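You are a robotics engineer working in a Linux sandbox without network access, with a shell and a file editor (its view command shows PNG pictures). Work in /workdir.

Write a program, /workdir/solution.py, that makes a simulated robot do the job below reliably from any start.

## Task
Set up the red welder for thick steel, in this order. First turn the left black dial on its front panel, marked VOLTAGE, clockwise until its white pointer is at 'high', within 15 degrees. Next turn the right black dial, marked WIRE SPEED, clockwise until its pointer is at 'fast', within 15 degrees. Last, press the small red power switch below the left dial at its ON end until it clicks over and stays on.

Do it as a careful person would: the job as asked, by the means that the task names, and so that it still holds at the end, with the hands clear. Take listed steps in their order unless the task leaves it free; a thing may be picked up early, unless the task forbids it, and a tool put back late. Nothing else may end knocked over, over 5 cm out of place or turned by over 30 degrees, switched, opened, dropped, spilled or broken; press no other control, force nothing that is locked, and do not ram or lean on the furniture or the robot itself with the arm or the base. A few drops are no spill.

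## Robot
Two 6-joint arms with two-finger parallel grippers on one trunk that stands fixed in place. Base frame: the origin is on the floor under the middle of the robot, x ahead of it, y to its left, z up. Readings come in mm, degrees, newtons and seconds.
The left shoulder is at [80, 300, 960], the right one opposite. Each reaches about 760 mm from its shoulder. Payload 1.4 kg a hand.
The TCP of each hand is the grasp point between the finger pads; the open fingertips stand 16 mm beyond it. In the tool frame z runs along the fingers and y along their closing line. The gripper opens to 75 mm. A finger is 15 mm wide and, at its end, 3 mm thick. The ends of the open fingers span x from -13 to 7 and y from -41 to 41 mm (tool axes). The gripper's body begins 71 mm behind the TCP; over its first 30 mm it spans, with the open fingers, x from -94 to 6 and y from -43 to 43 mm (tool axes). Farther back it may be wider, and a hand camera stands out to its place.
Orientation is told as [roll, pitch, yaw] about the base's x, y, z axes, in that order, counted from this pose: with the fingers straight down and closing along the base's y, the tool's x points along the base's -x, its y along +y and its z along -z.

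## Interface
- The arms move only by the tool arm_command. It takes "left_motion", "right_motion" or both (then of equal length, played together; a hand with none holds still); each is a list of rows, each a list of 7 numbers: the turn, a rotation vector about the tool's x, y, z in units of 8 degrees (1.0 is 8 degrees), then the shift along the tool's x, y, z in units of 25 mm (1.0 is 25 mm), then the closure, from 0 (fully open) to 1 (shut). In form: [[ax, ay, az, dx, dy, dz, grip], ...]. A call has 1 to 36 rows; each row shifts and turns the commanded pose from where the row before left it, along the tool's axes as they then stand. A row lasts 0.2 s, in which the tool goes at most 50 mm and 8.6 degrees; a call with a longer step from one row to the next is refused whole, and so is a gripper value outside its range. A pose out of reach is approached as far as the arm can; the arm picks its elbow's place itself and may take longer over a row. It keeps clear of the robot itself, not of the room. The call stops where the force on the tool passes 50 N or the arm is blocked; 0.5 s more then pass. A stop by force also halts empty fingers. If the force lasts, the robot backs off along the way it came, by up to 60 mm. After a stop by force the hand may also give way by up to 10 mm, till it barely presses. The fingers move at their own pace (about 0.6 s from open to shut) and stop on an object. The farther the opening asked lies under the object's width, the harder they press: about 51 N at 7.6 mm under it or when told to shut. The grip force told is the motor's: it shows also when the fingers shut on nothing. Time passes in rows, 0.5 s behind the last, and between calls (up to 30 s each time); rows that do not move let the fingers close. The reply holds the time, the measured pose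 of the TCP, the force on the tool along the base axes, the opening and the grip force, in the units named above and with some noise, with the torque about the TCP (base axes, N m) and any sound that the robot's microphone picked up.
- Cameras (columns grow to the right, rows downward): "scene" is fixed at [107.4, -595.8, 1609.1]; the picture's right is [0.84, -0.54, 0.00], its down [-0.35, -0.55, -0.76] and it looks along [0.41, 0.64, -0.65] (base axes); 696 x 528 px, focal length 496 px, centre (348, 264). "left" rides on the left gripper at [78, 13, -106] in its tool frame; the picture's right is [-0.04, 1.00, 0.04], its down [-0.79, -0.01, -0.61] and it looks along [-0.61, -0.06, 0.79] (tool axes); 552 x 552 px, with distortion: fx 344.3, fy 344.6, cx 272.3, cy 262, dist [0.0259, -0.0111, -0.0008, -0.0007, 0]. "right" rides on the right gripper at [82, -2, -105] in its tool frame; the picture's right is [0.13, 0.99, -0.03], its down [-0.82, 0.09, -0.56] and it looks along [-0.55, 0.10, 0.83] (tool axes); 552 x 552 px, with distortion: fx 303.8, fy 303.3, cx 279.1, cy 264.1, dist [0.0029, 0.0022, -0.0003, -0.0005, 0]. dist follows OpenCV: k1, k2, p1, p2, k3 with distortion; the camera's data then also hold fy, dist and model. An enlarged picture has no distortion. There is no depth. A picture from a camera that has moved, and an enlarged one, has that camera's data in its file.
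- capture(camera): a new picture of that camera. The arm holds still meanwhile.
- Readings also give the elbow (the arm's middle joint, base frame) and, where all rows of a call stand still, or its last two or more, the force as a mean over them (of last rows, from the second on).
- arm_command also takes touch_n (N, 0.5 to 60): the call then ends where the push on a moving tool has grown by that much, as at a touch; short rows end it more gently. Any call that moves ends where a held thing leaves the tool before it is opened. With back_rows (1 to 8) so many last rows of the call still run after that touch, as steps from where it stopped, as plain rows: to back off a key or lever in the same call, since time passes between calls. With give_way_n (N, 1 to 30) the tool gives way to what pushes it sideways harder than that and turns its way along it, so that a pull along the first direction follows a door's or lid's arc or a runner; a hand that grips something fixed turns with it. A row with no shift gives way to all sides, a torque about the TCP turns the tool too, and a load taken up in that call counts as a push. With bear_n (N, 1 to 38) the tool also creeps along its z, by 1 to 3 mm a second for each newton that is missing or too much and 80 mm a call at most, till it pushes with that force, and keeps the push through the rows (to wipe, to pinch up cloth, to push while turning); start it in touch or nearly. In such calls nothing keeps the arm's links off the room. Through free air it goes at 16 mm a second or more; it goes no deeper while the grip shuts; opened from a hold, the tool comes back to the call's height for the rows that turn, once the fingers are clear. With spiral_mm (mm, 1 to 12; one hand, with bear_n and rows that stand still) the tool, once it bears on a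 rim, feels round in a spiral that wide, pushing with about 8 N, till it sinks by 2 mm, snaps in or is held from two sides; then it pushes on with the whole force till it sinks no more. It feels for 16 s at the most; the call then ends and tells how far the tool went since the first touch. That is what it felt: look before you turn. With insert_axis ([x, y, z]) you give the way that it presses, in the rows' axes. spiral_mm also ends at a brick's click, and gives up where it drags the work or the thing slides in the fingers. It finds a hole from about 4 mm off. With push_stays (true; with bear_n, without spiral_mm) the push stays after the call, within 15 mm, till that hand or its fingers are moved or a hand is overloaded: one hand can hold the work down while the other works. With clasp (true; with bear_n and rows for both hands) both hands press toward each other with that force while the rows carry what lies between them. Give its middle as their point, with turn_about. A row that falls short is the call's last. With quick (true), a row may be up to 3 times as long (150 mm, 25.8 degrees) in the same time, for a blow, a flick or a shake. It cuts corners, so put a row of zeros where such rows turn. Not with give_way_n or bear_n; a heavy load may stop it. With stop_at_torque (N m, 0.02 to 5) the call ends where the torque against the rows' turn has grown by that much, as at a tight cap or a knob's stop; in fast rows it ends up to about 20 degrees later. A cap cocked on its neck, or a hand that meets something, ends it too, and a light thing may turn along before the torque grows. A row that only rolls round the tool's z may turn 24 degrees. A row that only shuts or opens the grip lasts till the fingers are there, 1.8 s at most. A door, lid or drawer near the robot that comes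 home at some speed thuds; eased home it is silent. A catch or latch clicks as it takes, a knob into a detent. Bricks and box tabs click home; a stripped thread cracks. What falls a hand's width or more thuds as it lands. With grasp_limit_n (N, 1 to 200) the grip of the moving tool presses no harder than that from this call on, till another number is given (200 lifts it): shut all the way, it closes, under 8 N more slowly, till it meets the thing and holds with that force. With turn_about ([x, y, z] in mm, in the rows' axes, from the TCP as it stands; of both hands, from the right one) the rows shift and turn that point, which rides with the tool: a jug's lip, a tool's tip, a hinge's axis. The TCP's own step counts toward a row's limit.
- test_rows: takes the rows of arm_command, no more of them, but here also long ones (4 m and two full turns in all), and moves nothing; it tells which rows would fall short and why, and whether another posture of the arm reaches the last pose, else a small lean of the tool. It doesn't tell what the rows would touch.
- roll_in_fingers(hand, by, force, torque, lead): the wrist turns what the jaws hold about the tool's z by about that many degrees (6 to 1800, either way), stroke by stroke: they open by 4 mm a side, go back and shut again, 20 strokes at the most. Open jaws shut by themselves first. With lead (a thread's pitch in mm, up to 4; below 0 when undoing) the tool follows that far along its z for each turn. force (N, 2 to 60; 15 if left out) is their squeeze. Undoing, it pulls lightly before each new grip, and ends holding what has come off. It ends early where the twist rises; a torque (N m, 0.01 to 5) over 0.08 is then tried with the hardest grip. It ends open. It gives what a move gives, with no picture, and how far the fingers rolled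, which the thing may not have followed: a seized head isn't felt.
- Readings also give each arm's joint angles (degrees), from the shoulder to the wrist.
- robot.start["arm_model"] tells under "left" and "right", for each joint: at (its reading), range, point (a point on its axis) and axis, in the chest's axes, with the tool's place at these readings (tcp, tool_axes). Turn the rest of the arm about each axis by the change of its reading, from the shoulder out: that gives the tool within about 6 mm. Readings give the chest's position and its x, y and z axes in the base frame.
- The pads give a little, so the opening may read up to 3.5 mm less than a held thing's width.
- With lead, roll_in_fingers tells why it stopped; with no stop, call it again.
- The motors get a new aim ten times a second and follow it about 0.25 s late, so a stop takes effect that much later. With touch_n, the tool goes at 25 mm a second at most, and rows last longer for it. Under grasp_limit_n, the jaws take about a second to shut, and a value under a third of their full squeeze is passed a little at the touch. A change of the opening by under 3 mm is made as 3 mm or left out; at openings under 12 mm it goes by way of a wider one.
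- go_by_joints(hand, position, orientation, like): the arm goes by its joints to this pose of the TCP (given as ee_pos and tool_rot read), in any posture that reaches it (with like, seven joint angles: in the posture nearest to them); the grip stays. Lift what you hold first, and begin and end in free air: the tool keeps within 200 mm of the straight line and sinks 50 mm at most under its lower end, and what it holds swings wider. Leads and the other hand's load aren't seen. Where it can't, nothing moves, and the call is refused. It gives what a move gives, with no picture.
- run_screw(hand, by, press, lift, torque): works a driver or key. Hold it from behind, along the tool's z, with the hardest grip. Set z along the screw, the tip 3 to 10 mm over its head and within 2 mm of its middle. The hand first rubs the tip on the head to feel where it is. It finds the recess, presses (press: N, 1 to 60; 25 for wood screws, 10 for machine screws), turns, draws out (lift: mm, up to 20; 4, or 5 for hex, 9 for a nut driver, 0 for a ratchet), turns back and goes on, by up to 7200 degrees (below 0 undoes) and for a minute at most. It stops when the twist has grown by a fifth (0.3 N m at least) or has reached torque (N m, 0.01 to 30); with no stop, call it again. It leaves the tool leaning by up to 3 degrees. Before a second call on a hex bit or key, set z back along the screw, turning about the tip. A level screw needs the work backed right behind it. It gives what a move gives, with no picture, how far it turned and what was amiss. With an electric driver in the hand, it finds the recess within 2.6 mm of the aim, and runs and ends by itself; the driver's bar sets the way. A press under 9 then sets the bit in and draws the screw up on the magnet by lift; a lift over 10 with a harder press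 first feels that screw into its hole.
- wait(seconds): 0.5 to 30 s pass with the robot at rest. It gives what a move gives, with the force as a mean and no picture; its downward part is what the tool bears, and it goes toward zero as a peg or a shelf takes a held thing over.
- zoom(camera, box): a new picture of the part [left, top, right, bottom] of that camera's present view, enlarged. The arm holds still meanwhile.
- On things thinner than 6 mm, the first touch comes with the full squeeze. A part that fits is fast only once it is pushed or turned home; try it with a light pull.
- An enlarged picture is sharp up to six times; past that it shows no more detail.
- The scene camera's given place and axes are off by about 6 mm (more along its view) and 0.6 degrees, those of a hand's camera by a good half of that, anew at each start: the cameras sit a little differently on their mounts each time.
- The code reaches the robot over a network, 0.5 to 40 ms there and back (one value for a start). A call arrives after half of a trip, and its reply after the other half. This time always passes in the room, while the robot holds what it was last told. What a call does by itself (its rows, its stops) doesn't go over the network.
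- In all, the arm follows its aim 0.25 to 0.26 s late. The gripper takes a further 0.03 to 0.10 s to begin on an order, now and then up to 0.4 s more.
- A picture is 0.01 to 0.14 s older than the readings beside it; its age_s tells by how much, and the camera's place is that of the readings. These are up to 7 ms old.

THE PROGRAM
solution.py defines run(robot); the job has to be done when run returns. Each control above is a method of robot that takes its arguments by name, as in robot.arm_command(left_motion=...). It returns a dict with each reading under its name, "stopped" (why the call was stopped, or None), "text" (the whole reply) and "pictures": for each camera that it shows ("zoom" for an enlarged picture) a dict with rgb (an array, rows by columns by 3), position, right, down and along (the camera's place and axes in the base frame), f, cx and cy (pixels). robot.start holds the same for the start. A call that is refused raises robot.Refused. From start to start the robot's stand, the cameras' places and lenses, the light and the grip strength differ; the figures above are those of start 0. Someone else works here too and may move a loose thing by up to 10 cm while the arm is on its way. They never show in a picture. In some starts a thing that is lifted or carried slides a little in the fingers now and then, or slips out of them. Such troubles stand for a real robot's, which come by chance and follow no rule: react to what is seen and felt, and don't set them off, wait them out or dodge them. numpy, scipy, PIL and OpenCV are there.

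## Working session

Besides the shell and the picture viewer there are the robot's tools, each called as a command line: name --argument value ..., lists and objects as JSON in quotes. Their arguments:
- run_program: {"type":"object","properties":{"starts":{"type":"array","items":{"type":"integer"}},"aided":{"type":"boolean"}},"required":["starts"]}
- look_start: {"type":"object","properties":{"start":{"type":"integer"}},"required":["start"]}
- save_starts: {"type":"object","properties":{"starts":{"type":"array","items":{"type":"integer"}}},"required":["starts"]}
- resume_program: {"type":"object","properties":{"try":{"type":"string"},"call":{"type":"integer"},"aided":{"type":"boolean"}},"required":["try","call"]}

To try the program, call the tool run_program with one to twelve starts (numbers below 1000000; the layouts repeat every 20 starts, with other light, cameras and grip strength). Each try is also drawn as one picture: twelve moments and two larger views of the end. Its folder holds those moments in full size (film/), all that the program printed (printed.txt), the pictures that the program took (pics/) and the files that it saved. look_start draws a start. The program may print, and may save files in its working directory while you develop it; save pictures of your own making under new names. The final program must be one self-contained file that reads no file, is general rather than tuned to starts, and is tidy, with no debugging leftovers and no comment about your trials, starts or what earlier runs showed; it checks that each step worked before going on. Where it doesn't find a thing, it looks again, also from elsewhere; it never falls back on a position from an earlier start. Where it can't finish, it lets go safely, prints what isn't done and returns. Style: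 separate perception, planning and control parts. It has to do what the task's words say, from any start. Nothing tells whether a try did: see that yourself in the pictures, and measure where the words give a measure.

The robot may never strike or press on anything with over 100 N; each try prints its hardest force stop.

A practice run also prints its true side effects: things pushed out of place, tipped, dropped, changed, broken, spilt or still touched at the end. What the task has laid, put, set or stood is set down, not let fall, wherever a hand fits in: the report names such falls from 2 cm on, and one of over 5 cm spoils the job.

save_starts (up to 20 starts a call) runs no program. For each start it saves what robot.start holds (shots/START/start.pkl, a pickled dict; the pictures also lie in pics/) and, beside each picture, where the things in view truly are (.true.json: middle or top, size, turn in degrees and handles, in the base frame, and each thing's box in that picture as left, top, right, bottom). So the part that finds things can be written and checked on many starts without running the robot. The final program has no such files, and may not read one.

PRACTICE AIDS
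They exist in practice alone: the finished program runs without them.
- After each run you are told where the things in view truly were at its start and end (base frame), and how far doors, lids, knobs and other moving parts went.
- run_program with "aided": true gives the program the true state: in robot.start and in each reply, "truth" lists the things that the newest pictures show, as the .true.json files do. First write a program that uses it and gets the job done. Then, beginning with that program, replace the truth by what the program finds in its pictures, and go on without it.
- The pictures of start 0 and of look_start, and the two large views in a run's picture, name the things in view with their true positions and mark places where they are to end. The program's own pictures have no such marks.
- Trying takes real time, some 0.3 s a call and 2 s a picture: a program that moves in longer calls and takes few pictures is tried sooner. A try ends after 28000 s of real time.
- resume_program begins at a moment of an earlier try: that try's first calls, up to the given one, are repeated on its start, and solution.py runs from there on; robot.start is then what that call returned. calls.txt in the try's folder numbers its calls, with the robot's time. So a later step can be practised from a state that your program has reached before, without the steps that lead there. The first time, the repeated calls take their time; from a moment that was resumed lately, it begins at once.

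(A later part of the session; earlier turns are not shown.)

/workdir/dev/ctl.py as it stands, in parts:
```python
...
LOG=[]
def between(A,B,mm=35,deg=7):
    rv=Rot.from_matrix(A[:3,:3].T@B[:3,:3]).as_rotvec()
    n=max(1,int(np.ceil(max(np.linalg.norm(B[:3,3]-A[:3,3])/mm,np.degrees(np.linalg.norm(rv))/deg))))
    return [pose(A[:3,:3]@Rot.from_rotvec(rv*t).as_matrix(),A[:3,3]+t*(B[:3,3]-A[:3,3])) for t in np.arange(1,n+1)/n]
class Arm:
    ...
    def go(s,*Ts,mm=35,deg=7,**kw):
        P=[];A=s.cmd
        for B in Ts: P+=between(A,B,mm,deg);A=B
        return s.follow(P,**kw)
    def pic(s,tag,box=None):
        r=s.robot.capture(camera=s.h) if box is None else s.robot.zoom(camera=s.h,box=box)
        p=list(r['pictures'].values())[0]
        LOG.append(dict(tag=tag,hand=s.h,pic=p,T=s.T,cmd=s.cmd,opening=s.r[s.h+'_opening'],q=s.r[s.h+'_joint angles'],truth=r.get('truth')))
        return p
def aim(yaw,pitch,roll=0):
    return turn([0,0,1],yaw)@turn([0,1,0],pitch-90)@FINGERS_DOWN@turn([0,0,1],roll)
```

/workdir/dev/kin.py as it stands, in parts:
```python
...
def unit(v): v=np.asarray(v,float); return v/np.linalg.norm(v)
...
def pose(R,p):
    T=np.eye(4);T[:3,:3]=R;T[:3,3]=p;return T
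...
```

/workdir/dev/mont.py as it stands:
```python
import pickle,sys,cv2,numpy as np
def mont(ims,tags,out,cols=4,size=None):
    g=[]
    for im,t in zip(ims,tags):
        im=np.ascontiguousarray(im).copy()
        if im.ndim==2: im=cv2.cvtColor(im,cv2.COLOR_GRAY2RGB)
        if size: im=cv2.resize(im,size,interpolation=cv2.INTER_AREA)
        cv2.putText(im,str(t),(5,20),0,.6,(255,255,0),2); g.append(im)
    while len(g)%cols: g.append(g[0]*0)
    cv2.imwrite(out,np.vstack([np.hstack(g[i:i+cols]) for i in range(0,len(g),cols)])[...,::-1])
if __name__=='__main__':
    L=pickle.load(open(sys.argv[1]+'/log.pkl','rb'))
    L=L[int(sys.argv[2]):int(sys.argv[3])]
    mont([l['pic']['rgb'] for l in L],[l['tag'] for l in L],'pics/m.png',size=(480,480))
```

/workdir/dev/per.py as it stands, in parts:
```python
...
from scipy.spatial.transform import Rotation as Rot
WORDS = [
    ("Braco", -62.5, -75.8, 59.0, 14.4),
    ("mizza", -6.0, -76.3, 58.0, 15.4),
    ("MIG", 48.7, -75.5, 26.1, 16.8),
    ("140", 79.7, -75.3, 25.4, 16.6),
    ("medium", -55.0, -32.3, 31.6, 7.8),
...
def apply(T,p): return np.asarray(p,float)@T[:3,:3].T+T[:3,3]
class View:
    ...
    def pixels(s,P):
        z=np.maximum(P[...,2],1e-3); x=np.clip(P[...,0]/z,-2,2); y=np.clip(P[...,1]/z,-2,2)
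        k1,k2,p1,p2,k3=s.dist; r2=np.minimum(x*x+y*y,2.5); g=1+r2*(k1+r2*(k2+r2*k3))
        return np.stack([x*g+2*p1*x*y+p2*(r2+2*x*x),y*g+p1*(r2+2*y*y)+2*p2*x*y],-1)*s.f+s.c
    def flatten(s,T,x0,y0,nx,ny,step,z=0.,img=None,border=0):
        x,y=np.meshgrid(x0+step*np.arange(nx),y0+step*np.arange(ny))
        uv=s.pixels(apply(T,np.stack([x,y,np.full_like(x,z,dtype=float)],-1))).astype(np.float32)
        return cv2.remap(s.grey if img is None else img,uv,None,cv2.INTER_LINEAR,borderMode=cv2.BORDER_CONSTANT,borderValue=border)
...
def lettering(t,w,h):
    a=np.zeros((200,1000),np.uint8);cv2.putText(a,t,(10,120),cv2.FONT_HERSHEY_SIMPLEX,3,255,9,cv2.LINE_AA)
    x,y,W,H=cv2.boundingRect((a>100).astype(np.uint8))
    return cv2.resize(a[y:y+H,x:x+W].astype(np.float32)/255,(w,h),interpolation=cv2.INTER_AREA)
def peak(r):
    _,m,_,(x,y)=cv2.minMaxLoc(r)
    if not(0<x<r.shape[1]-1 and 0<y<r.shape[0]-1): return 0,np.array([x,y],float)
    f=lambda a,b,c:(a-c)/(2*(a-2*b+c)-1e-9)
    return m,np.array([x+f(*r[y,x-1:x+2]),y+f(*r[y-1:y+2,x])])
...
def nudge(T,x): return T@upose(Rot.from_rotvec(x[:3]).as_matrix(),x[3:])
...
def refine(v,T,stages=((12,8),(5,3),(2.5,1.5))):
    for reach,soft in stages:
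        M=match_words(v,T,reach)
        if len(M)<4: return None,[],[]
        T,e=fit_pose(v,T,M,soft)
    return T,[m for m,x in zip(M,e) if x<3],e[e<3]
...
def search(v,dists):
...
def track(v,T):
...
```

```bash
cd /workdir && cat > dev/e2.py <<'EOF'
def run(robot):
  try:
    rng=np.random.default_rng(1)
    d={x['name']:x for x in robot.start['truth']}
    v=np.array(d['voltage dial']['pivot']);w=np.array(d['wire speed dial']['pivot'])
    right=unit(w-v); n=np.cross([0,0,1],right); yaw=np.degrees(np.arctan2(n[1],n[0]))
    for h,sg,c in(('left',1,v),('right',-1,w)):
        a=Arm(robot,h)
        p=a.cmd[:3,3]
        a.go(pose(a.cmd[:3,:3],[p[0],p[1],max(p[2],930)]),pose(aim(0,70),[p[0],p[1],1060]),pose(aim(0,35),[p[0],p[1],1220]),tag='up2')
        a.go(pose(aim(-sg*30,35),[360,sg*180,1230]),tag='look')
        a.pic('look')
        o=(v+w)/2
        a.go(pose(aim(yaw-sg*15,20),o-n*220-right*sg*60+[0,0,30]),tag='front')
        a.pic('front')
        k=0
        while k<16:
            dist=rng.uniform(100,260)
            T=pose(aim(yaw+rng.uniform(-20,20)-sg*8,rng.uniform(0,30),rng.uniform(-70,70)),o-n*dist+right*(rng.uniform(-40,40)-sg*20)+[0,0,rng.uniform(-30,20)])
            if all(s>8 and m>9 for s,m in map(a.kin.margin,between(a.cmd,T))):
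                a.go(T,tag='r');a.pic('r');k+=1
                if k%4==0: a.pic('z',[138,0,414,276])
        a.go(pose(aim(yaw-sg*15,20),o-n*220-right*sg*60+[0,0,30]),pose(aim(-sg*10,35),[320,sg*300,1230]),tag='look',grip=0)
  finally:
    pickle.dump(LOG,open('log.pkl','wb'))
EOF
cat dev/kin.py dev/ctl.py dev/e2.py > solution.py
```

```text
(no output)
```

run_program --starts '[3,7,19]' --aided true

```text
start 3: the program ran to its end; ended at 87 s after 84 calls; force stops 0; side effects: none; picture: runs/005_start3/film.png
truly, at the start (base frame, mm): voltage dial middle [714.0, 31.0, 1043.0], turned to -30.0 degrees (shut -90.0, open 90.0); wire speed dial middle [711.0, -72.0, 1043.0], turned to 40.0 degrees (shut -120.0, open 120.0); welder power switch middle [721.0, 35.0, 953.0], turned to -12.0 degrees (shut -12.0, open 12.0); vice screw bar middle [386.0, -215.0, 857.0], turned to 0.0 degrees (shut 0.0, open 200.0); vice jaw middle [456.0, -218.0, 879.0], slid to 0.0 (shut 0.0, open 75.0); magnetic earth clamp middle [630.0, 249.0, 845.0], turned -92.0 degrees; earth lead middle [467.0, 150.0, 633.0]; short steel tube middle [743.0, 385.0, 870.0], turned -92.0 degrees; short steel tube middle [755.0, 450.0, 870.0], turned -92.0 degrees; steel practice plate middle [735.0, 546.0, 816.0], turned -91.0 degrees
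truly, at the end (base frame, mm): voltage dial middle [714.0, 31.0, 1043.0], turned to -30.0 degrees (shut -90.0, open 90.0); wire speed dial middle [711.0, -72.0, 1043.0], turned to 40.0 degrees (shut -120.0, open 120.0); welder power switch middle [721.0, 35.0, 953.0], turned to -12.0 degrees (shut -12.0, open 12.0); vice jaw middle [456.0, -218.0, 879.0], slid to 0.0 (shut 0.0, open 75.0); vice screw bar middle [386.0, -215.0, 857.0], turned to 0.0 degrees (shut 0.0, open 200.0)
truly, parts that move: voltage dial turns from -90 (shut) to 90 (open) degrees: -30 at the start, -30 to -30 on the way, -30 at the end; wire speed dial turns from -120 (shut) to 120 (open) degrees: 40 at the start, 40 to 40 on the way, 40 at the end; welder power switch turns from -12 (shut) to 12 (open) degrees: -12 at the start, -12 to -12 on the way, -12 at the end; vice screw bar turns from 0 (shut) to 200 (open) degrees: 0 at the start, 0 to 0 on the way, 0 at the end; vice jaw slides from 0 (shut) to 75 (open) mm: 0 at the start, 0 to 0 on the way, 0 at the end; wire spool door turns from 0 (shut) to 90 (open) degrees: 0 at the start, 0 to 0 on the way, 0 at the end; gas valve turns from 0 (shut) to 180 (open) degrees: 0 at the start, 0 to 0 on the way, 0 at the end; flow gauge needle turns from -120 (shut) to 120 (open) degrees: -120 at the start, -120 to -120 on the way, -120 at the end
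{}
r right t 63.7 pos [ 528.9  -28.9 1025.8] err [-1.8  0.4 -5.6] rot [-0.   0.1 -0.2] F [2.1, 3.1, -1.6] M [0.06, -0.04, -0.07] op 75.0 0.0 q [35.7, 16.7, 0.0, 100.3, -4.2, 105.3, -12.5] None {}
r right t 65.0 pos [ 606.1  -25.6 1044.7] err [-1.2 -4.2  2.9] rot [ 0.1  0.3 -0. ] F [-1.3, -1.8, 0.9] M [0.05, 0.14, 0.08] op 75.0 0.0 q [38.5, 36.9, 0.0, 77.4, -12.0, 133.9, -17.4] None {}
r right t 67.3 pos [ 470.8  -36.8 1055.2] err [ 2.2  1.9 -3.7] rot [-0.8  0.3  0.1] F [5.0, 6.0, 2.0] M [-0.11, 0.06, -0.03] op 75.0 0.1 q [34.8, 2.8, 0.0, 109.1, 3.4, 106.6, 43.3] None {}
r right t 69.3 pos [ 514.9  -10.7 1025.3] err [-0.  -0.9  5.7] rot [ 0.8 -0.2  0.2] F [-0.6, 0.6, 2.1] M [-0.01, 0.11, 0.01] op 75.0 0.1 q [43.1, 19.7, 0.0, 115.1, -42.2, 127.2, 0.7] None {}
r right t 71.0 pos [ 543.6  -34.6 1017.5] err [ 0.3  1.3 -3. ] rot [-0.5  0.1 -0. ] F [2.6, 2.6, -0.7] M [-0.07, -0.07, -0.05] op 75.0 0.1 q [29.7, 17.0, 0.0, 115.7, -33.4, 102.6, 39.2] None {}
r right t 72.2 pos [ 473.9    2.7 1045.6] err [ 2.7  3.7 -4.1] rot [-0.3  0.1  0.1] F [2.9, 2.8, -1.5] M [-0.03, -0.03, 0.13] op 75.0 0.0 q [46.0, 9.9, 0.0, 118.1, -25.5, 133.5, 56.9] None {}
r right t 73.5 pos [ 594.2  -26.5 1065.6] err [-0.4  0.6  3.9] rot [ 0.6 -0.5 -0.1] F [-7.7, -2.5, -0.9] M [0.02, 0.01, -0.09] op 75.0 0.0 q [32.4, 24.3, 0.0, 97.4, -24.2, 120.7, 52.2] None {}
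r right t 76.5 pos [ 526.7  -24.3 1052.5] err [ 2.   0.5 -7.5] rot [ 0.   0.8 -0.4] F [-1.4, -2.6, -3.5] M [0.17, -0.08, 0.04] op 75.0 0.0 q [39.4, 16.4, 0.0, 99.5, -7.7, 115.0, -18.6] None {}
r right t 77.7 pos [ 591.5  -48.3 1034.6] err [-0.2 -1.2  2.6] rot [ 0.1 -0.6 -0.3] F [-9.2, -4.0, -2.8] M [0.0, -0.15, -0.04] op 75.0 0.1 q [27.4, 25.1, 0.0, 86.7, 0.5, 92.2, -18.9] None {}
r right t 79.5 pos [ 565.   -73.1 1024.2] err [ 3.2 -0.7 -3.1] rot [-0.5  0.6  0.2] F [2.5, -0.1, 1.9] M [-0.14, 0.09, 0.08] op 75.0 0.1 q [31.7, 20.5, 0.0, 115.4, -44.7, 115.7, -0.8] None {}
r right t 81.8 pos [ 510.6    7.1 1024.4] err [ 4.4  0.9 -3.8] rot [-0.5  0.2 -0.1] F [2.0, -0.1, -0.9] M [-0.03, -0.01, 0.08] op 75.0 0.0 q [42.0, 18.2, 0.0, 117.2, -37.2, 128.3, 61.5] None {}
r right t 83.7 pos [ 463.4  -53.3 1036.3] err [-0.2  2.  -8.2] rot [0.  1.  0.4] F [-0.2, -1.4, -2.8] M [0.13, -0.02, 0.07] op 75.0 0.1 q [41.7, 7.5, 0.0, 103.2, 14.4, 129.4, 38.8] None {}
look right t 87.0 pos [ 322.3 -298.8 1228.9] err [ 2.3  1.2 -1.1] rot [-0.1 -0.  -0.4] F [-0.7, 2.9, -6.0] M [0.0, -0.06, -0.14] op 75.0 0.1 q [-6.4, -19.1, 0.0, 72.5, 72.7, 77.0, -9.4] None {}

start 7: the program ran to its end; ended at 87 s after 84 calls; force stops 0; side effects: none; picture: runs/005_start7/film.png
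truly, at the start (base frame, mm): voltage dial middle [686.0, 24.0, 1083.0], turned to -30.0 degrees (shut -90.0, open 90.0); wire speed dial middle [690.0, -82.0, 1083.0], turned to 40.0 degrees (shut -120.0, open 120.0); welder power switch middle [692.0, 29.0, 991.0], turned to -12.0 degrees (shut -12.0, open 12.0); vice screw bar middle [369.0, -254.0, 892.0], turned to 0.0 degrees (shut 0.0, open 200.0); vice jaw middle [441.0, -251.0, 915.0], slid to 0.0 (shut 0.0, open 77.0); magnetic earth clamp middle [582.0, 240.0, 879.0], turned -88.0 degrees; earth lead middle [423.0, 126.0, 661.0]; short steel tube middle [663.0, 411.0, 905.0], turned -61.0 degrees; steel practice plate middle [701.0, 537.0, 850.0], turned -97.0 degrees
truly, at the end (base frame, mm): voltage dial middle [686.0, 24.0, 1083.0], turned to -30.0 degrees (shut -90.0, open 90.0); wire speed dial middle [690.0, -82.0, 1083.0], turned to 40.0 degrees (shut -120.0, open 120.0); welder power switch middle [692.0, 29.0, 991.0], turned to -12.0 degrees (shut -12.0, open 12.0); vice jaw middle [441.0, -251.0, 915.0], slid to 0.0 (shut 0.0, open 77.0); vice screw bar middle [369.0, -254.0, 892.0], turned to 0.0 degrees (shut 0.0, open 200.0)
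truly, parts that move: voltage dial turns from -90 (shut) to 90 (open) degrees: -30 at the start, -30 to -30 on the way, -30 at the end; wire speed dial turns from -120 (shut) to 120 (open) degrees: 40 at the start, 40 to 40 on the way, 40 at the end; welder power switch turns from -12 (shut) to 12 (open) degrees: -12 at the start, -12 to -12 on the way, -12 at the end; vice screw bar turns from 0 (shut) to 200 (open) degrees: 0 at the start, 0 to 0 on the way, 0 at the end; vice jaw slides from 0 (shut) to 77 (open) mm: 0 at the start, 0 to 0 on the way, 0 at the end; wire spool door turns from 0 (shut) to 90 (open) degrees: 0 at the start, 0 to 0 on the way, 0 at the end; gas valve turns from 0 (shut) to 180 (open) degrees: 0 at the start, 0 to 0 on the way, 0 at the end; flow gauge needle turns from -120 (shut) to 120 (open) degrees: -120 at the start, -120 to -120 on the way, -120 at the end
0, 0.6] None {}
r right t 63.4 pos [ 505.6  -51.9 1072.3] err [-2.3 -0.2  0.9] rot [ 0.6 -0.3 -0.2] F [-5.0, -2.7, -3.6] M [0.01, -0.09, -0.06] op 75.1 0.1 q [33.2, 7.2, 0.0, 101.7, 2.6, 98.8, -15.0] None {}
r right t 64.8 pos [ 582.2  -40.8 1080.5] err [-1.5 -2.8 -1.3] rot [-0.2  0.5  0.3] F [-7.0, -6.2, -1.5] M [0.0, 0.11, 0.06] op 75.1 0.1 q [37.8, 26.8, 0.0, 85.0, -10.2, 128.6, -18.9] None {}
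r right t 67.1 pos [ 449.4  -63.8 1099.8] err [2.6 2.2 0.9] rot [-0.3 -0.6  0.2] F [3.5, 2.4, 2.9] M [-0.05, -0.05, -0.06] op 75.1 0.0 q [31.1, -5.5, 0.0, 108.1, 11.1, 99.1, 39.7] None {}
r right t 69.0 pos [ 490.8  -34.  1064.1] err [ 0.1 -0.5  4.5] rot [0.7 0.  0.2] F [-0.6, 0.4, 3.5] M [-0.03, 0.12, 0.04] op 75.1 0.0 q [41.4, 7.6, 0.0, 120.5, -35.6, 121.0, 0.3] None {}
r right t 70.8 pos [ 520.3  -58.6 1057. ] err [-0.7 -1.2 -3.5] rot [-0.6  0.2 -0.4] F [0.6, 0.8, 0.7] M [-0.11, 0.1, -0.09] op 75.1 0.0 q [26.4, 6.9, 0.0, 118.2, -25.8, 95.1, 38.0] None {}
r right t 72.0 pos [ 448.5  -27.2 1087.6] err [ 2.1  0.9 -2.1] rot [-0.1 -0.   0.3] F [1.7, -0.3, -0.9] M [0.03, -0.1, 0.09] op 75.1 0.2 q [43.5, -3.0, 0.0, 122.4, -18.4, 126.4, 55.0] None {}
r right t 73.4 pos [ 569.2  -46.2 1101.9] err [-2.3 -1.6  0.2] rot [ 0.1  0.1 -0.4] F [-3.0, -1.4, 0.9] M [0.04, 0.1, 0.01] op 75.1 0.2 q [30.3, 14.9, 0.0, 101.2, -18.3, 114.6, 51.2] None {}
r right t 76.3 pos [ 504.   -47.4 1093.4] err [ 2.5  0.4 -6.6] rot [ 0.1  0.6 -0. ] F [0.7, 0.2, -0.6] M [0.08, -0.04, 0.01] op 75.1 0.1 q [37.2, 6.6, 0.0, 102.3, -1.9, 108.5, -20.9] None {}
r right t 77.5 pos [ 569.1  -65.9 1072.2] err [-1.  -1.1  0.2] rot [ 0.1 -0.  -0.6] F [-3.8, -1.4, -1.7] M [0.02, -0.06, -0.12] op 75.1 0.0 q [25.2, 18.0, 0.0, 87.5, 7.2, 86.4, -21.0] None {}
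r right t 79.2 pos [ 544.7  -91.9 1062.2] err [ 2.4  0.4 -5.1] rot [-0.8  1.   0.2] F [4.7, 2.9, 0.4] M [-0.11, 0.09, 0.07] op 75.1 0.1 q [29.1, 10.1, 0.0, 118.7, -37.2, 108.5, -1.0] None {}
r right t 81.6 pos [ 484.3  -17.3 1065.1] err [ 3.6  0.9 -3.1] rot [-0.2  0.1  0.1] F [2.6, 1.6, -0.2] M [-0.04, -0.03, 0.11] op 75.1 0.1 q [39.8, 5.9, 0.0, 122.5, -30.9, 121.6, 60.5] None {}
r right t 83.5 pos [ 443.4  -82.7 1078.9] err [ 0.4  0.1 -5.6] rot [0.2 0.8 0. ] F [-1.2, -1.0, -4.8] M [0.12, -0.07, -0.03] op 75.1 0.0 q [38.9, -2.1, 0.0, 104.5, 19.7, 123.7, 34.2] None {}
look right t 86.8 pos [ 321.  -299.3 1227.9] err [ 1.   0.7 -2.1] rot [ 0.   0.3 -0.3] F [-0.6, 3.2, -6.7] M [-0.04, -0.06, -0.07] op 75.1 0.0 q [-6.8, -19.2, 0.0, 72.5, 73.2, 76.6, -9.7] None {}

start 19: the program ran to its end; ended at 90 s after 84 calls; force stops 0; side effects: none; picture: runs/005_start19/film.png
truly, at the start (base frame, mm): voltage dial middle [663.0, 37.0, 1062.0], turned to -30.0 degrees (shut -90.0, open 90.0); wire speed dial middle [664.0, -66.0, 1062.0], turned to 40.0 degrees (shut -120.0, open 120.0); welder power switch middle [669.0, 42.0, 973.0], turned to -12.0 degrees (shut -12.0, open 12.0); vice screw bar middle [347.0, -226.0, 876.0], turned to 0.0 degrees (shut 0.0, open 200.0); magnetic earth clamp middle [568.0, 251.0, 864.0], turned -89.0 degrees; vice jaw middle [417.0, -225.0, 898.0], slid to 0.0 (shut 0.0, open 75.0); earth lead middle [409.0, 143.0, 651.0]; short steel tube middle [677.0, 447.0, 889.0], turned -110.0 degrees; short steel tube middle [714.0, 349.0, 889.0], turned -48.0 degrees; water bottle middle [669.0, -246.0, 958.0], turned -175.0 degrees; steel practice plate middle [695.0, 543.0, 835.0], turned -70.0 degrees; water bottle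 cap middle [669.0, -246.0, 1080.0], turned -175.0 degrees; sanding block middle [806.0, 357.0, 847.0], turned 12.0 degrees
truly, at the end (base frame, mm): voltage dial middle [663.0, 37.0, 1062.0], turned to -30.0 degrees (shut -90.0, open 90.0); wire speed dial middle [664.0, -66.0, 1062.0], turned to 40.0 degrees (shut -120.0, open 120.0); welder power switch middle [669.0, 42.0, 973.0], turned to -12.0 degrees (shut -12.0, open 12.0); vice jaw middle [417.0, -225.0, 898.0], slid to 0.0 (shut 0.0, open 75.0); vice screw bar middle [347.0, -226.0, 876.0], turned to 0.0 degrees (shut 0.0, open 200.0); water bottle cap middle [669.0, -246.0, 1080.0], turned -175.0 degrees
truly, parts that move: voltage dial turns from -90 (shut) to 90 (open) degrees: -30 at the start, -30 to -30 on the way, -30 at the end; wire speed dial turns from -120 (shut) to 120 (open) degrees: 40 at the start, 40 to 40 on the way, 40 at the end; welder power switch turns from -12 (shut) to 12 (open) degrees: -12 at the start, -12 to -12 on the way, -12 at the end; vice screw bar turns from 0 (shut) to 200 (open) degrees: 0 at the start, 0 to 0 on the way, 0 at the end; vice jaw slides from 0 (shut) to 75 (open) mm: 0 at the start, 0 to 0 on the way, 0 at the end; wire spool door turns from 0 (shut) to 90 (open) degrees: 0 at the start, 0 to 0 on the way, 0 at the end; gas valve turns from 0 (shut) to 180 (open) degrees: 0 at the start, 0 to 0 on the way, 0 at the end; wire spool turns from 0 (shut) to 360 (open) degrees: 0 at the start, 0 to 0 on the way, 0 at the end
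 3.0] None {}
r right t 65.6 pos [ 481.1  -34.  1046. ] err [-1.4  0.1 -4.4] rot [-0.1  0.2 -0.1] F [-2.5, -0.7, -2.3] M [0.08, -0.06, -0.09] op 75.0 0.1 q [38.1, 6.4, 0.0, 108.0, -1.6, 104.3, -12.9] None {}
r right t 67.0 pos [ 556.5  -25.1 1061.3] err [-2.1 -3.3  0.5] rot [0.2 0.2 0.2] F [-3.5, -4.1, 0.4] M [-0.07, 0.11, 0.07] op 75.0 0.2 q [41.6, 25.9, 0.0, 90.8, -14.7, 133.5, -17.5] None {}
r right t 69.4 pos [ 422.8  -44.8 1078.4] err [1.7 2.4 0.5] rot [-0.1 -0.1  0.2] F [1.3, 3.4, 0.8] M [-0.05, -0.13, 0.0] op 75.0 0.0 q [37.1, -7.7, 0.0, 114.5, 7.8, 105.5, 43.1] None {}
r right t 71.4 pos [ 465.1  -16.3 1043.9] err [-0.5 -0.7  5.3] rot [ 0.7 -0.2  0.1] F [-0.3, -0.5, 3.6] M [-0.05, 0.06, 0.06] op 75.0 0.1 q [46.7, 8.8, 0.0, 124.4, -40.7, 127.4, 0.6] None {}
r right t 73.5 pos [ 495.2  -39.8 1031.5] err [-0.3  0.3 -8. ] rot [-0.7  0.7  0. ] F [-0.9, -0.5, -4.6] M [0.04, -0.1, 0.01] op 75.0 0.1 q [31.3, 6.4, 0.0, 124.5, -31.0, 100.6, 39.0] None {}
r right t 74.7 pos [ 423.1   -6.5 1062.9] err [ 1.6  2.9 -5.8] rot [-0.2  0.2  0.4] F [2.6, 2.7, -1.3] M [0.03, 0.02, 0.13] op 75.0 0.1 q [49.8, -1.4, 0.0, 126.1, -22.2, 133.5, 57.0] None {}
r right t 76.0 pos [ 543.6  -29.2 1081.5] err [-2.6 -1.   0.8] rot [ 0.1 -0.1 -0.3] F [-7.5, -3.0, -1.0] M [0.02, 0.01, -0.09] op 75.0 0.1 q [34.8, 13.5, 0.0, 107.7, -23.4, 120.0, 51.9] None {}
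r right t 79.0 pos [ 477.6  -29.7 1069.8] err [ 1.4  0.3 -9.2] rot [-0.3  1.   0. ] F [2.0, 0.9, -1.6] M [0.05, 0.05, 0.06] op 75.0 0.1 q [42.3, 5.8, 0.0, 108.0, -5.5, 114.3, -19.0] None {}
r right t 80.3 pos [ 542.4  -49.6 1051.3] err [-2.  -1.2  0.3] rot [ 0.3 -0.3 -0.1] F [-5.8, -2.5, -3.5] M [-0.01, -0.06, -0.05] op 75.0 0.0 q [29.1, 14.8, 0.0, 96.7, 0.9, 90.5, -19.3] None {}
r right t 82.1 pos [ 518.1  -75.  1043.6] err [ 2.   0.3 -2.7] rot [-0.5  0.6  0. ] F [3.9, 1.3, 0.6] M [-0.11, 0.06, 0.07] op 75.0 0.0 q [34.0, 9.6, 0.0, 124.6, -42.9, 114.7, -0.8] None {}
r right t 84.5 pos [ 459.1    1.  1045.2] err [ 3.1  1.1 -2. ] rot [-0.3  0.2  0.4] F [3.4, 3.1, -0.9] M [0.03, 0.0, 0.03] op 75.0 0.0 q [45.2, 6.8, 0.0, 126.4, -34.9, 127.7, 61.5] None {}
r right t 86.5 pos [ 417.6  -63.1 1057.9] err [ 0.5  0.9 -5.6] rot [0.1 0.7 0.1] F [-0.3, -2.5, -2.9] M [0.18, -0.03, 0.08] op 75.0 0.1 q [44.9, -2.6, 0.0, 109.0, 18.5, 129.5, 38.9] None {}
look right t 89.8 pos [ 319.7 -299.  1228.7] err [-0.3  1.  -1.3] rot [-0.3  0.1 -0.3] F [-1.4, 3.5, -7.2] M [-0.03, -0.11, -0.12] op 75.0 0.0 q [-6.5, -19.4, 0.0, 72.5, 73.2, 77.0, -9.7] None {}
```

```bash
cd /workdir && cat > dev/t6.py <<'EOF'
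import pickle,sys,time
sys.path.insert(0,'dev')
from kin import *
from per import *
np.set_printoptions(precision=1,suppress=True,linewidth=200)
OUT=[]
for run in ['004_start0','005_start3','005_start7','005_start19']:
  L=pickle.load(open('runs/'+run+'/log.pkl','rb'))
  B=None;ns=[]
  for l in L:
    v=View(l['pic'])
    if l['tag'].startswith('look'): (T,M,e),c=search(v,250*1.06**np.arange(20))
    else: T,M,e=track(v,np.linalg.inv(v.pose)@B)
    ns.append(len(M))
    if T is None or len(M)<7: continue
    B=v.pose@T
    OUT.append(dict(l,run=run,CT=T,M=M))
  print(run,ns)
pickle.dump(OUT,open('dev/cal.pkl','wb'))
EOF
python3 dev/t6.py
cat > dev/t7.py <<'EOF'
import pickle,sys,time
sys.path.insert(0,'dev')
from kin import *
import per
from per import *
np.set_printoptions(precision=2,suppress=True,linewidth=200)
D=pickle.load(open('dev/cal.pkl','rb'))
V=[View(d['pic']) for d in D]
for it in range(4):
    n=len(WORDS);H=np.zeros((2*n,2*n));g=np.zeros(2*n);E=[];PE=[[] for _ in range(n)]
    for d,v in zip(D,V):
        T,M,e=refine(v,d['CT'],((2.5,1.5),));d['CT']=T;d['M']=M;E+=list(e)
        for m,x in zip(M,e): PE[m[0]].append((x,m[2]))
        idx=np.array([m[0] for m in M]);U=np.array([m[1] for m in M]);px=np.array([m[3] for m in M]);wt=(px/np.hypot(.25,.25*px)/np.sqrt(1+e**2))[:,None]
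        P=np.array([[*w[1:3],0] for w in WORDS])
        def f(x):
            Q=P.copy();Q[:,:2]+=x[6:].reshape(-1,2)
            return ((v.pixels(apply(nudge(T,x[:6]),Q[idx]))-U)*wt).ravel()
        r=f(np.zeros(6+2*n));J=np.column_stack([(f(np.eye(6+2*n)[i]*1e-5)-r)/1e-5 for i in range(6+2*n)])
        N=np.eye(len(r))-J[:,:6]@np.linalg.pinv(J[:,:6]);A=N@J[:,6:]
        H+=A.T@A;g+=A.T@N@r
    dx=-np.linalg.solve(H+np.eye(2*n)*.5,g).reshape(-1,2)
    for i,w in enumerate(WORDS): WORDS[i]=(w[0],w[1]+dx[i,0],w[2]+dx[i,1],*w[3:])
    print(it,np.sqrt(np.mean(np.square(E))),np.abs(dx).max())
for w,p in zip(WORDS,PE): print(f'    ("{w[0]}", {w[1]:.2f}, {w[2]:.2f}, {w[3]}, {w[4]}),  #',len(p),np.mean(p,0))
pickle.dump(D,open('dev/cal.pkl','wb'));pickle.dump(WORDS,open('dev/words.pkl','wb'))
A=[]
for d,v in zip(D,V):
    if d['tag'] in('z','frontz'):
        a=v.flatten(d['CT'],-110,-100,880,1120,.25,border=np.nan);A.append(a)
A=np.nan_to_num(np.nanmedian(A,0));np.save('dev/avg.npy',A)
cv2.imwrite('pics/avg.png',np.clip(A*1.5,0,255))
EOF
python3 dev/t7.py 2>&1 | grep -v Warn
```

```text
004_start0 [19, 18, 17, 15, 18, 13, 12, 11, 17, 12, 19, 19, 19, 17, 18, 17, 13, 18, 12, 13]
005_start3 [18, 16, 19, 19, 16, 17, 11, 16, 11, 17, 18, 10, 16, 10, 8, 18, 12, 19, 18, 18, 20, 16, 17, 17, 14, 19, 18, 20, 16, 18, 15, 19, 16, 11, 16, 18, 13, 17, 12, 16, 16, 19, 17, 14]
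005_start7 [19, 18, 19, 19, 18, 19, 12, 20, 15, 18, 17, 12, 17, 12, 12, 17, 9, 20, 19, 19, 19, 15, 18, 18, 14, 18, 15, 19, 16, 17, 14, 19, 14, 10, 18, 18, 13, 13, 9, 16, 14, 19, 19, 16]
005_start19 [18, 18, 19, 19, 17, 18, 14, 19, 17, 19, 17, 15, 16, 13, 13, 18, 13, 19, 19, 17, 19, 18, 17, 19, 16, 19, 19, 18, 14, 19, 17, 19, 19, 18, 18, 19, 17, 19, 13, 17, 19, 19, 18, 13]
[ WARN:0@15.486] global loadsave.cpp:1063 imwrite_ Unsupported depth image for selected encoder is fallbacked to CV_8U.
0 1.0303156050537212 0.8756910795725429
1 0.38114288777801836 0.09246075846275899
2 0.3648670413326116 0.03535348938034704
3 0.36401100150948673 0.010065704249851447
    ("Braco", -62.34, -75.86, 59.0, 14.4),  # 98 [0.27 0.68]
    ("mizza", -6.94, -76.52, 58.0, 15.4),  # 95 [0.42 0.67]
    ("MIG", 49.32, -75.32, 26.1, 16.8),  # 117 [0.18 0.91]
    ("140", 80.19, -75.30, 25.4, 16.6),  # 124 [0.19 0.91]
    ("medium", -54.77, -32.35, 31.6, 7.8),  # 131 [0.24 0.96]
    ("medium", 55.22, -32.36, 31.6, 7.5),  # 141 [0.27 0.95]
    ("low", -90.96, 0.01, 17.1, 9.0),  # 122 [0.36 0.9 ]
    ("high", -18.75, 0.08, 17.1, 9.5),  # 152 [0.27 0.95]
    ("slow", 23.63, 16.09, 21.8, 9.0),  # 149 [0.21 0.91]
    ("fast", 86.41, 16.02, 18.1, 9.3),  # 127 [0.46 0.88]
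    ("VOLTAGE", -55.32, 42.19, 63.0, 10.8),  # 137 [0.15 0.86]
    ("WIRE", 35.82, 42.42, 27.6, 8.5),  # 150 [0.3  0.92]
    ("SPEED", 70.47, 42.32, 35.7, 8.5),  # 139 [0.23 0.84]
    ("ON", -59.98, 67.14, 15.1, 8.3),  # 142 [0.19 0.94]
    ("OFF", -59.52, 123.76, 20.3, 8.3),  # 115 [0.26 0.89]
    ("POWER", -9.76, 112.25, 28.6, 6.3),  # 135 [0.18 0.95]
    ("230 V", 45.84, 89.91, 24.9, 7.8),  # 142 [0.21 0.9 ]
    ("0.8 mm", 79.44, 100.42, 31.4, 8.0),  # 128 [0.23 0.91]
    ("EARTH", -59.75, 157.30, 32.1, 8.0),  # 97 [0.18 0.94]
    ("TORCH", 50.06, 151.31, 33.2, 8.0),  # 104 [0.18 0.94]
```

View /workdir/pics/avg.png

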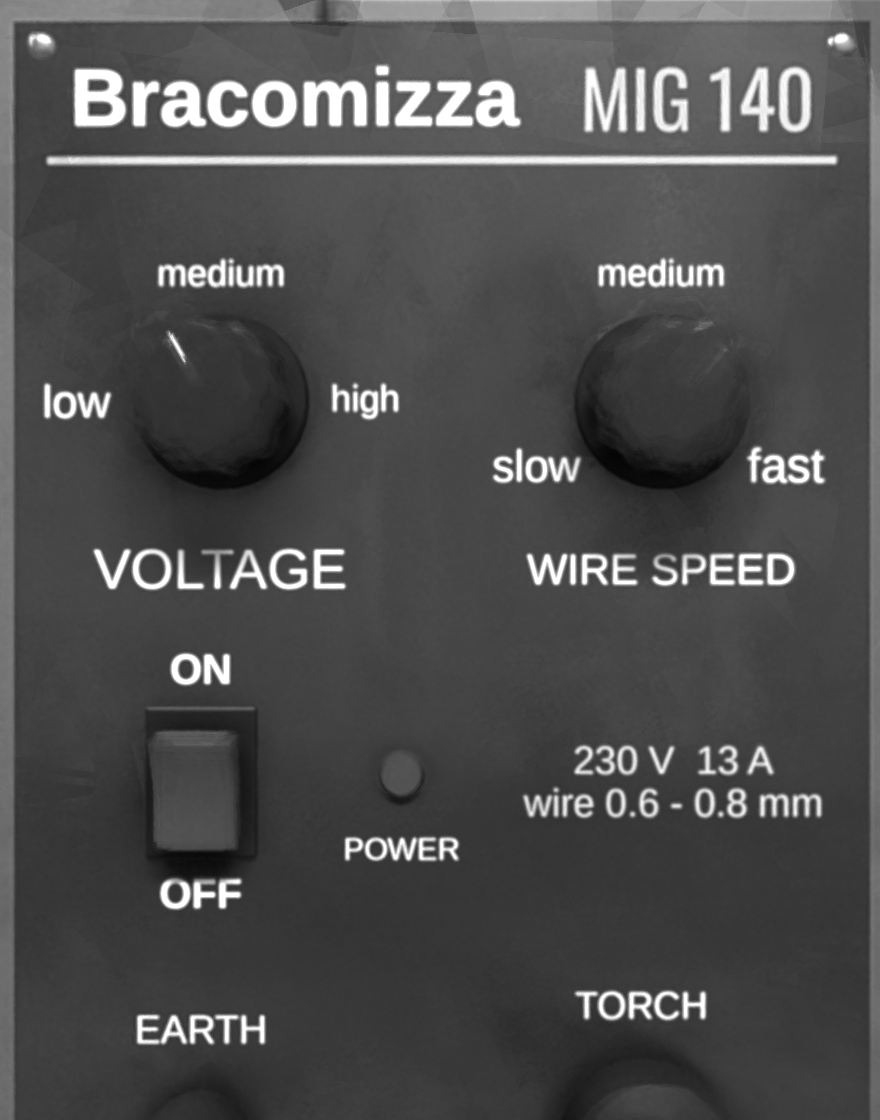

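```bash
cd /workdir && cat > dev/t8.py <<'EOF'
import pickle,sys,time,re
sys.path.insert(0,'dev')
from per import *
A=np.load('dev/avg.npy').astype(np.float32);A=cv2.GaussianBlur(A,(0,0),2.4)
W=pickle.load(open('dev/words.pkl','rb'));out=[]
W+= [("wire",29.5,100.5,17.5,7.7)]
for t,x,y,w,h in W:
    best=(0,)
    for dw in np.arange(-8 if w>50 else -2,3.1,.4):
        for dh in np.arange(-1.6,1.7,.4):
            w1,h1=round((w+dw)/.4)*.4,round((h+dh)/.4)*.4
            g=cv2.GaussianBlur(np.pad(lettering(t,round(w1*4),round(h1*4)),10),(0,0),2.8)
            X,Y=round((x+110)*4-g.shape[1]/2)-16,round((y+100)*4-g.shape[0]/2)-8
            m,p=peak(cv2.matchTemplate(A[Y:Y+g.shape[0]+16,X:X+g.shape[1]+32],g,cv2.TM_CCOEFF_NORMED))
            if m>best[0]: best=(m,(X+p[0]+(g.shape[1]-1)/2)/4-110,(Y+p[1]+(g.shape[0]-1)/2)/4-100,w1,h1)
    out.append(f'    ("{t}", {best[1]:.2f}, {best[2]:.2f}, {best[3]:.1f}, {best[4]:.1f}),');print(out[-1],round(best[0],2))
s=open('dev/per.py').read()
s=re.sub(r'WORDS = \[.*?\n\]','WORDS = [\n'+'\n'.join(out)+'\n]',s,flags=re.S,count=1)
open('dev/per.py','w').write(s)
EOF
python3 dev/t8.py >/dev/null; python3 dev/t7.py 2>&1 | grep -vi Warn
cat > dev/t9.py <<'EOF'
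import pickle,sys,time,re,warnings
warnings.simplefilter('ignore')
sys.path.insert(0,'dev')
W=pickle.load(open('dev/words.pkl','rb'))
s=open('dev/per.py').read()
s=re.sub(r'WORDS = \[.*?\n\]','WORDS = [\n'+'\n'.join(f'    ("{w[0]}", {w[1]:.2f}, {w[2]:.2f}, {w[3]}, {w[4]}),' for w in W)+'\n]',s,flags=re.S,count=1)
open('dev/per.py','w').write(s)
from per import *
from mont import mont
D=pickle.load(open('dev/cal.pkl','rb'));D=[d for d in D if d['tag'] not in('look','look2')]
V=[View(d['pic']) for d in D]
ims=[];tags=[]
for x0,y0,zs in((-85,-30,(-24,-25,-26,-27,-28,-29)),(25,-30,(-24,-25,-26,-27,-28,-29)),(-90,65,(-8,-10,-12,-14,-16,-18))):
  for z in zs:
    A=np.array([v.flatten(d['CT'],x0,y0,300,300,.2,z,border=np.nan) for d,v in zip(D,V)])
    a=np.nan_to_num(np.nanmean(A,0));ims.append(np.clip(a*2,0,255).astype(np.uint8));tags.append(f'{z} {a[70:230,70:230].max():.0f}')
mont(ims,tags,'pics/m.png',6)
EOF
python3 dev/t9.py
```

```text
0 0.3494947171543187 0.06526936333962552
1 0.3232611712505262 0.009436335979309795
2 0.3228536459625264 0.0010361685989517344
3 0.3227356077431472 0.0002778043716719213
    ("Braco", -63.49, -75.99, 54.4, 14.8),  # 109 [0.17 0.88]
    ("mizza", -7.69, -76.53, 52.4, 16.0),  # 110 [0.16 0.9 ]
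    ("MIG", 49.34, -75.34, 26.4, 16.4),  # 117 [0.17 0.91]
    ("140", 80.21, -75.33, 24.8, 17.6),  # 125 [0.18 0.91]
    ("medium", -54.78, -32.36, 31.2, 8.0),  # 131 [0.24 0.96]
    ("medium", 55.22, -32.38, 31.2, 7.6),  # 141 [0.27 0.95]
    ("low", -91.10, -0.02, 16.0, 9.2),  # 122 [0.36 0.92]
    ("high", -18.79, 0.08, 16.0, 9.6),  # 152 [0.27 0.96]
    ("slow", 23.63, 16.02, 21.6, 9.2),  # 149 [0.21 0.92]
    ("fast", 86.44, 16.04, 19.6, 9.2),  # 129 [0.29 0.91]
    ("VOLTAGE", -55.38, 42.21, 62.4, 10.4),  # 137 [0.16 0.87]
    ("WIRE", 35.82, 42.40, 27.6, 8.0),  # 150 [0.3  0.92]
    ("SPEED", 70.49, 42.31, 35.6, 8.0),  # 139 [0.23 0.85]
    ("ON", -59.96, 67.12, 14.0, 7.6),  # 142 [0.18 0.97]
    ("OFF", -59.49, 123.62, 20.8, 6.8),  # 115 [0.3  0.93]
    ("POWER", -9.75, 112.20, 28.8, 5.6),  # 135 [0.18 0.96]
    ("230 V", 45.88, 89.94, 24.4, 7.2),  # 142 [0.2  0.92]
    ("0.8 mm", 79.36, 100.40, 30.4, 7.6),  # 128 [0.24 0.91]
    ("EARTH", -59.74, 157.26, 32.0, 7.2),  # 97 [0.19 0.96]
    ("TORCH", 50.09, 151.24, 32.8, 7.2),  # 105 [0.18 0.96]
    ("wire", 29.69, 100.27, 16.8, 8.0),  # 142 [0.29 0.93]
```

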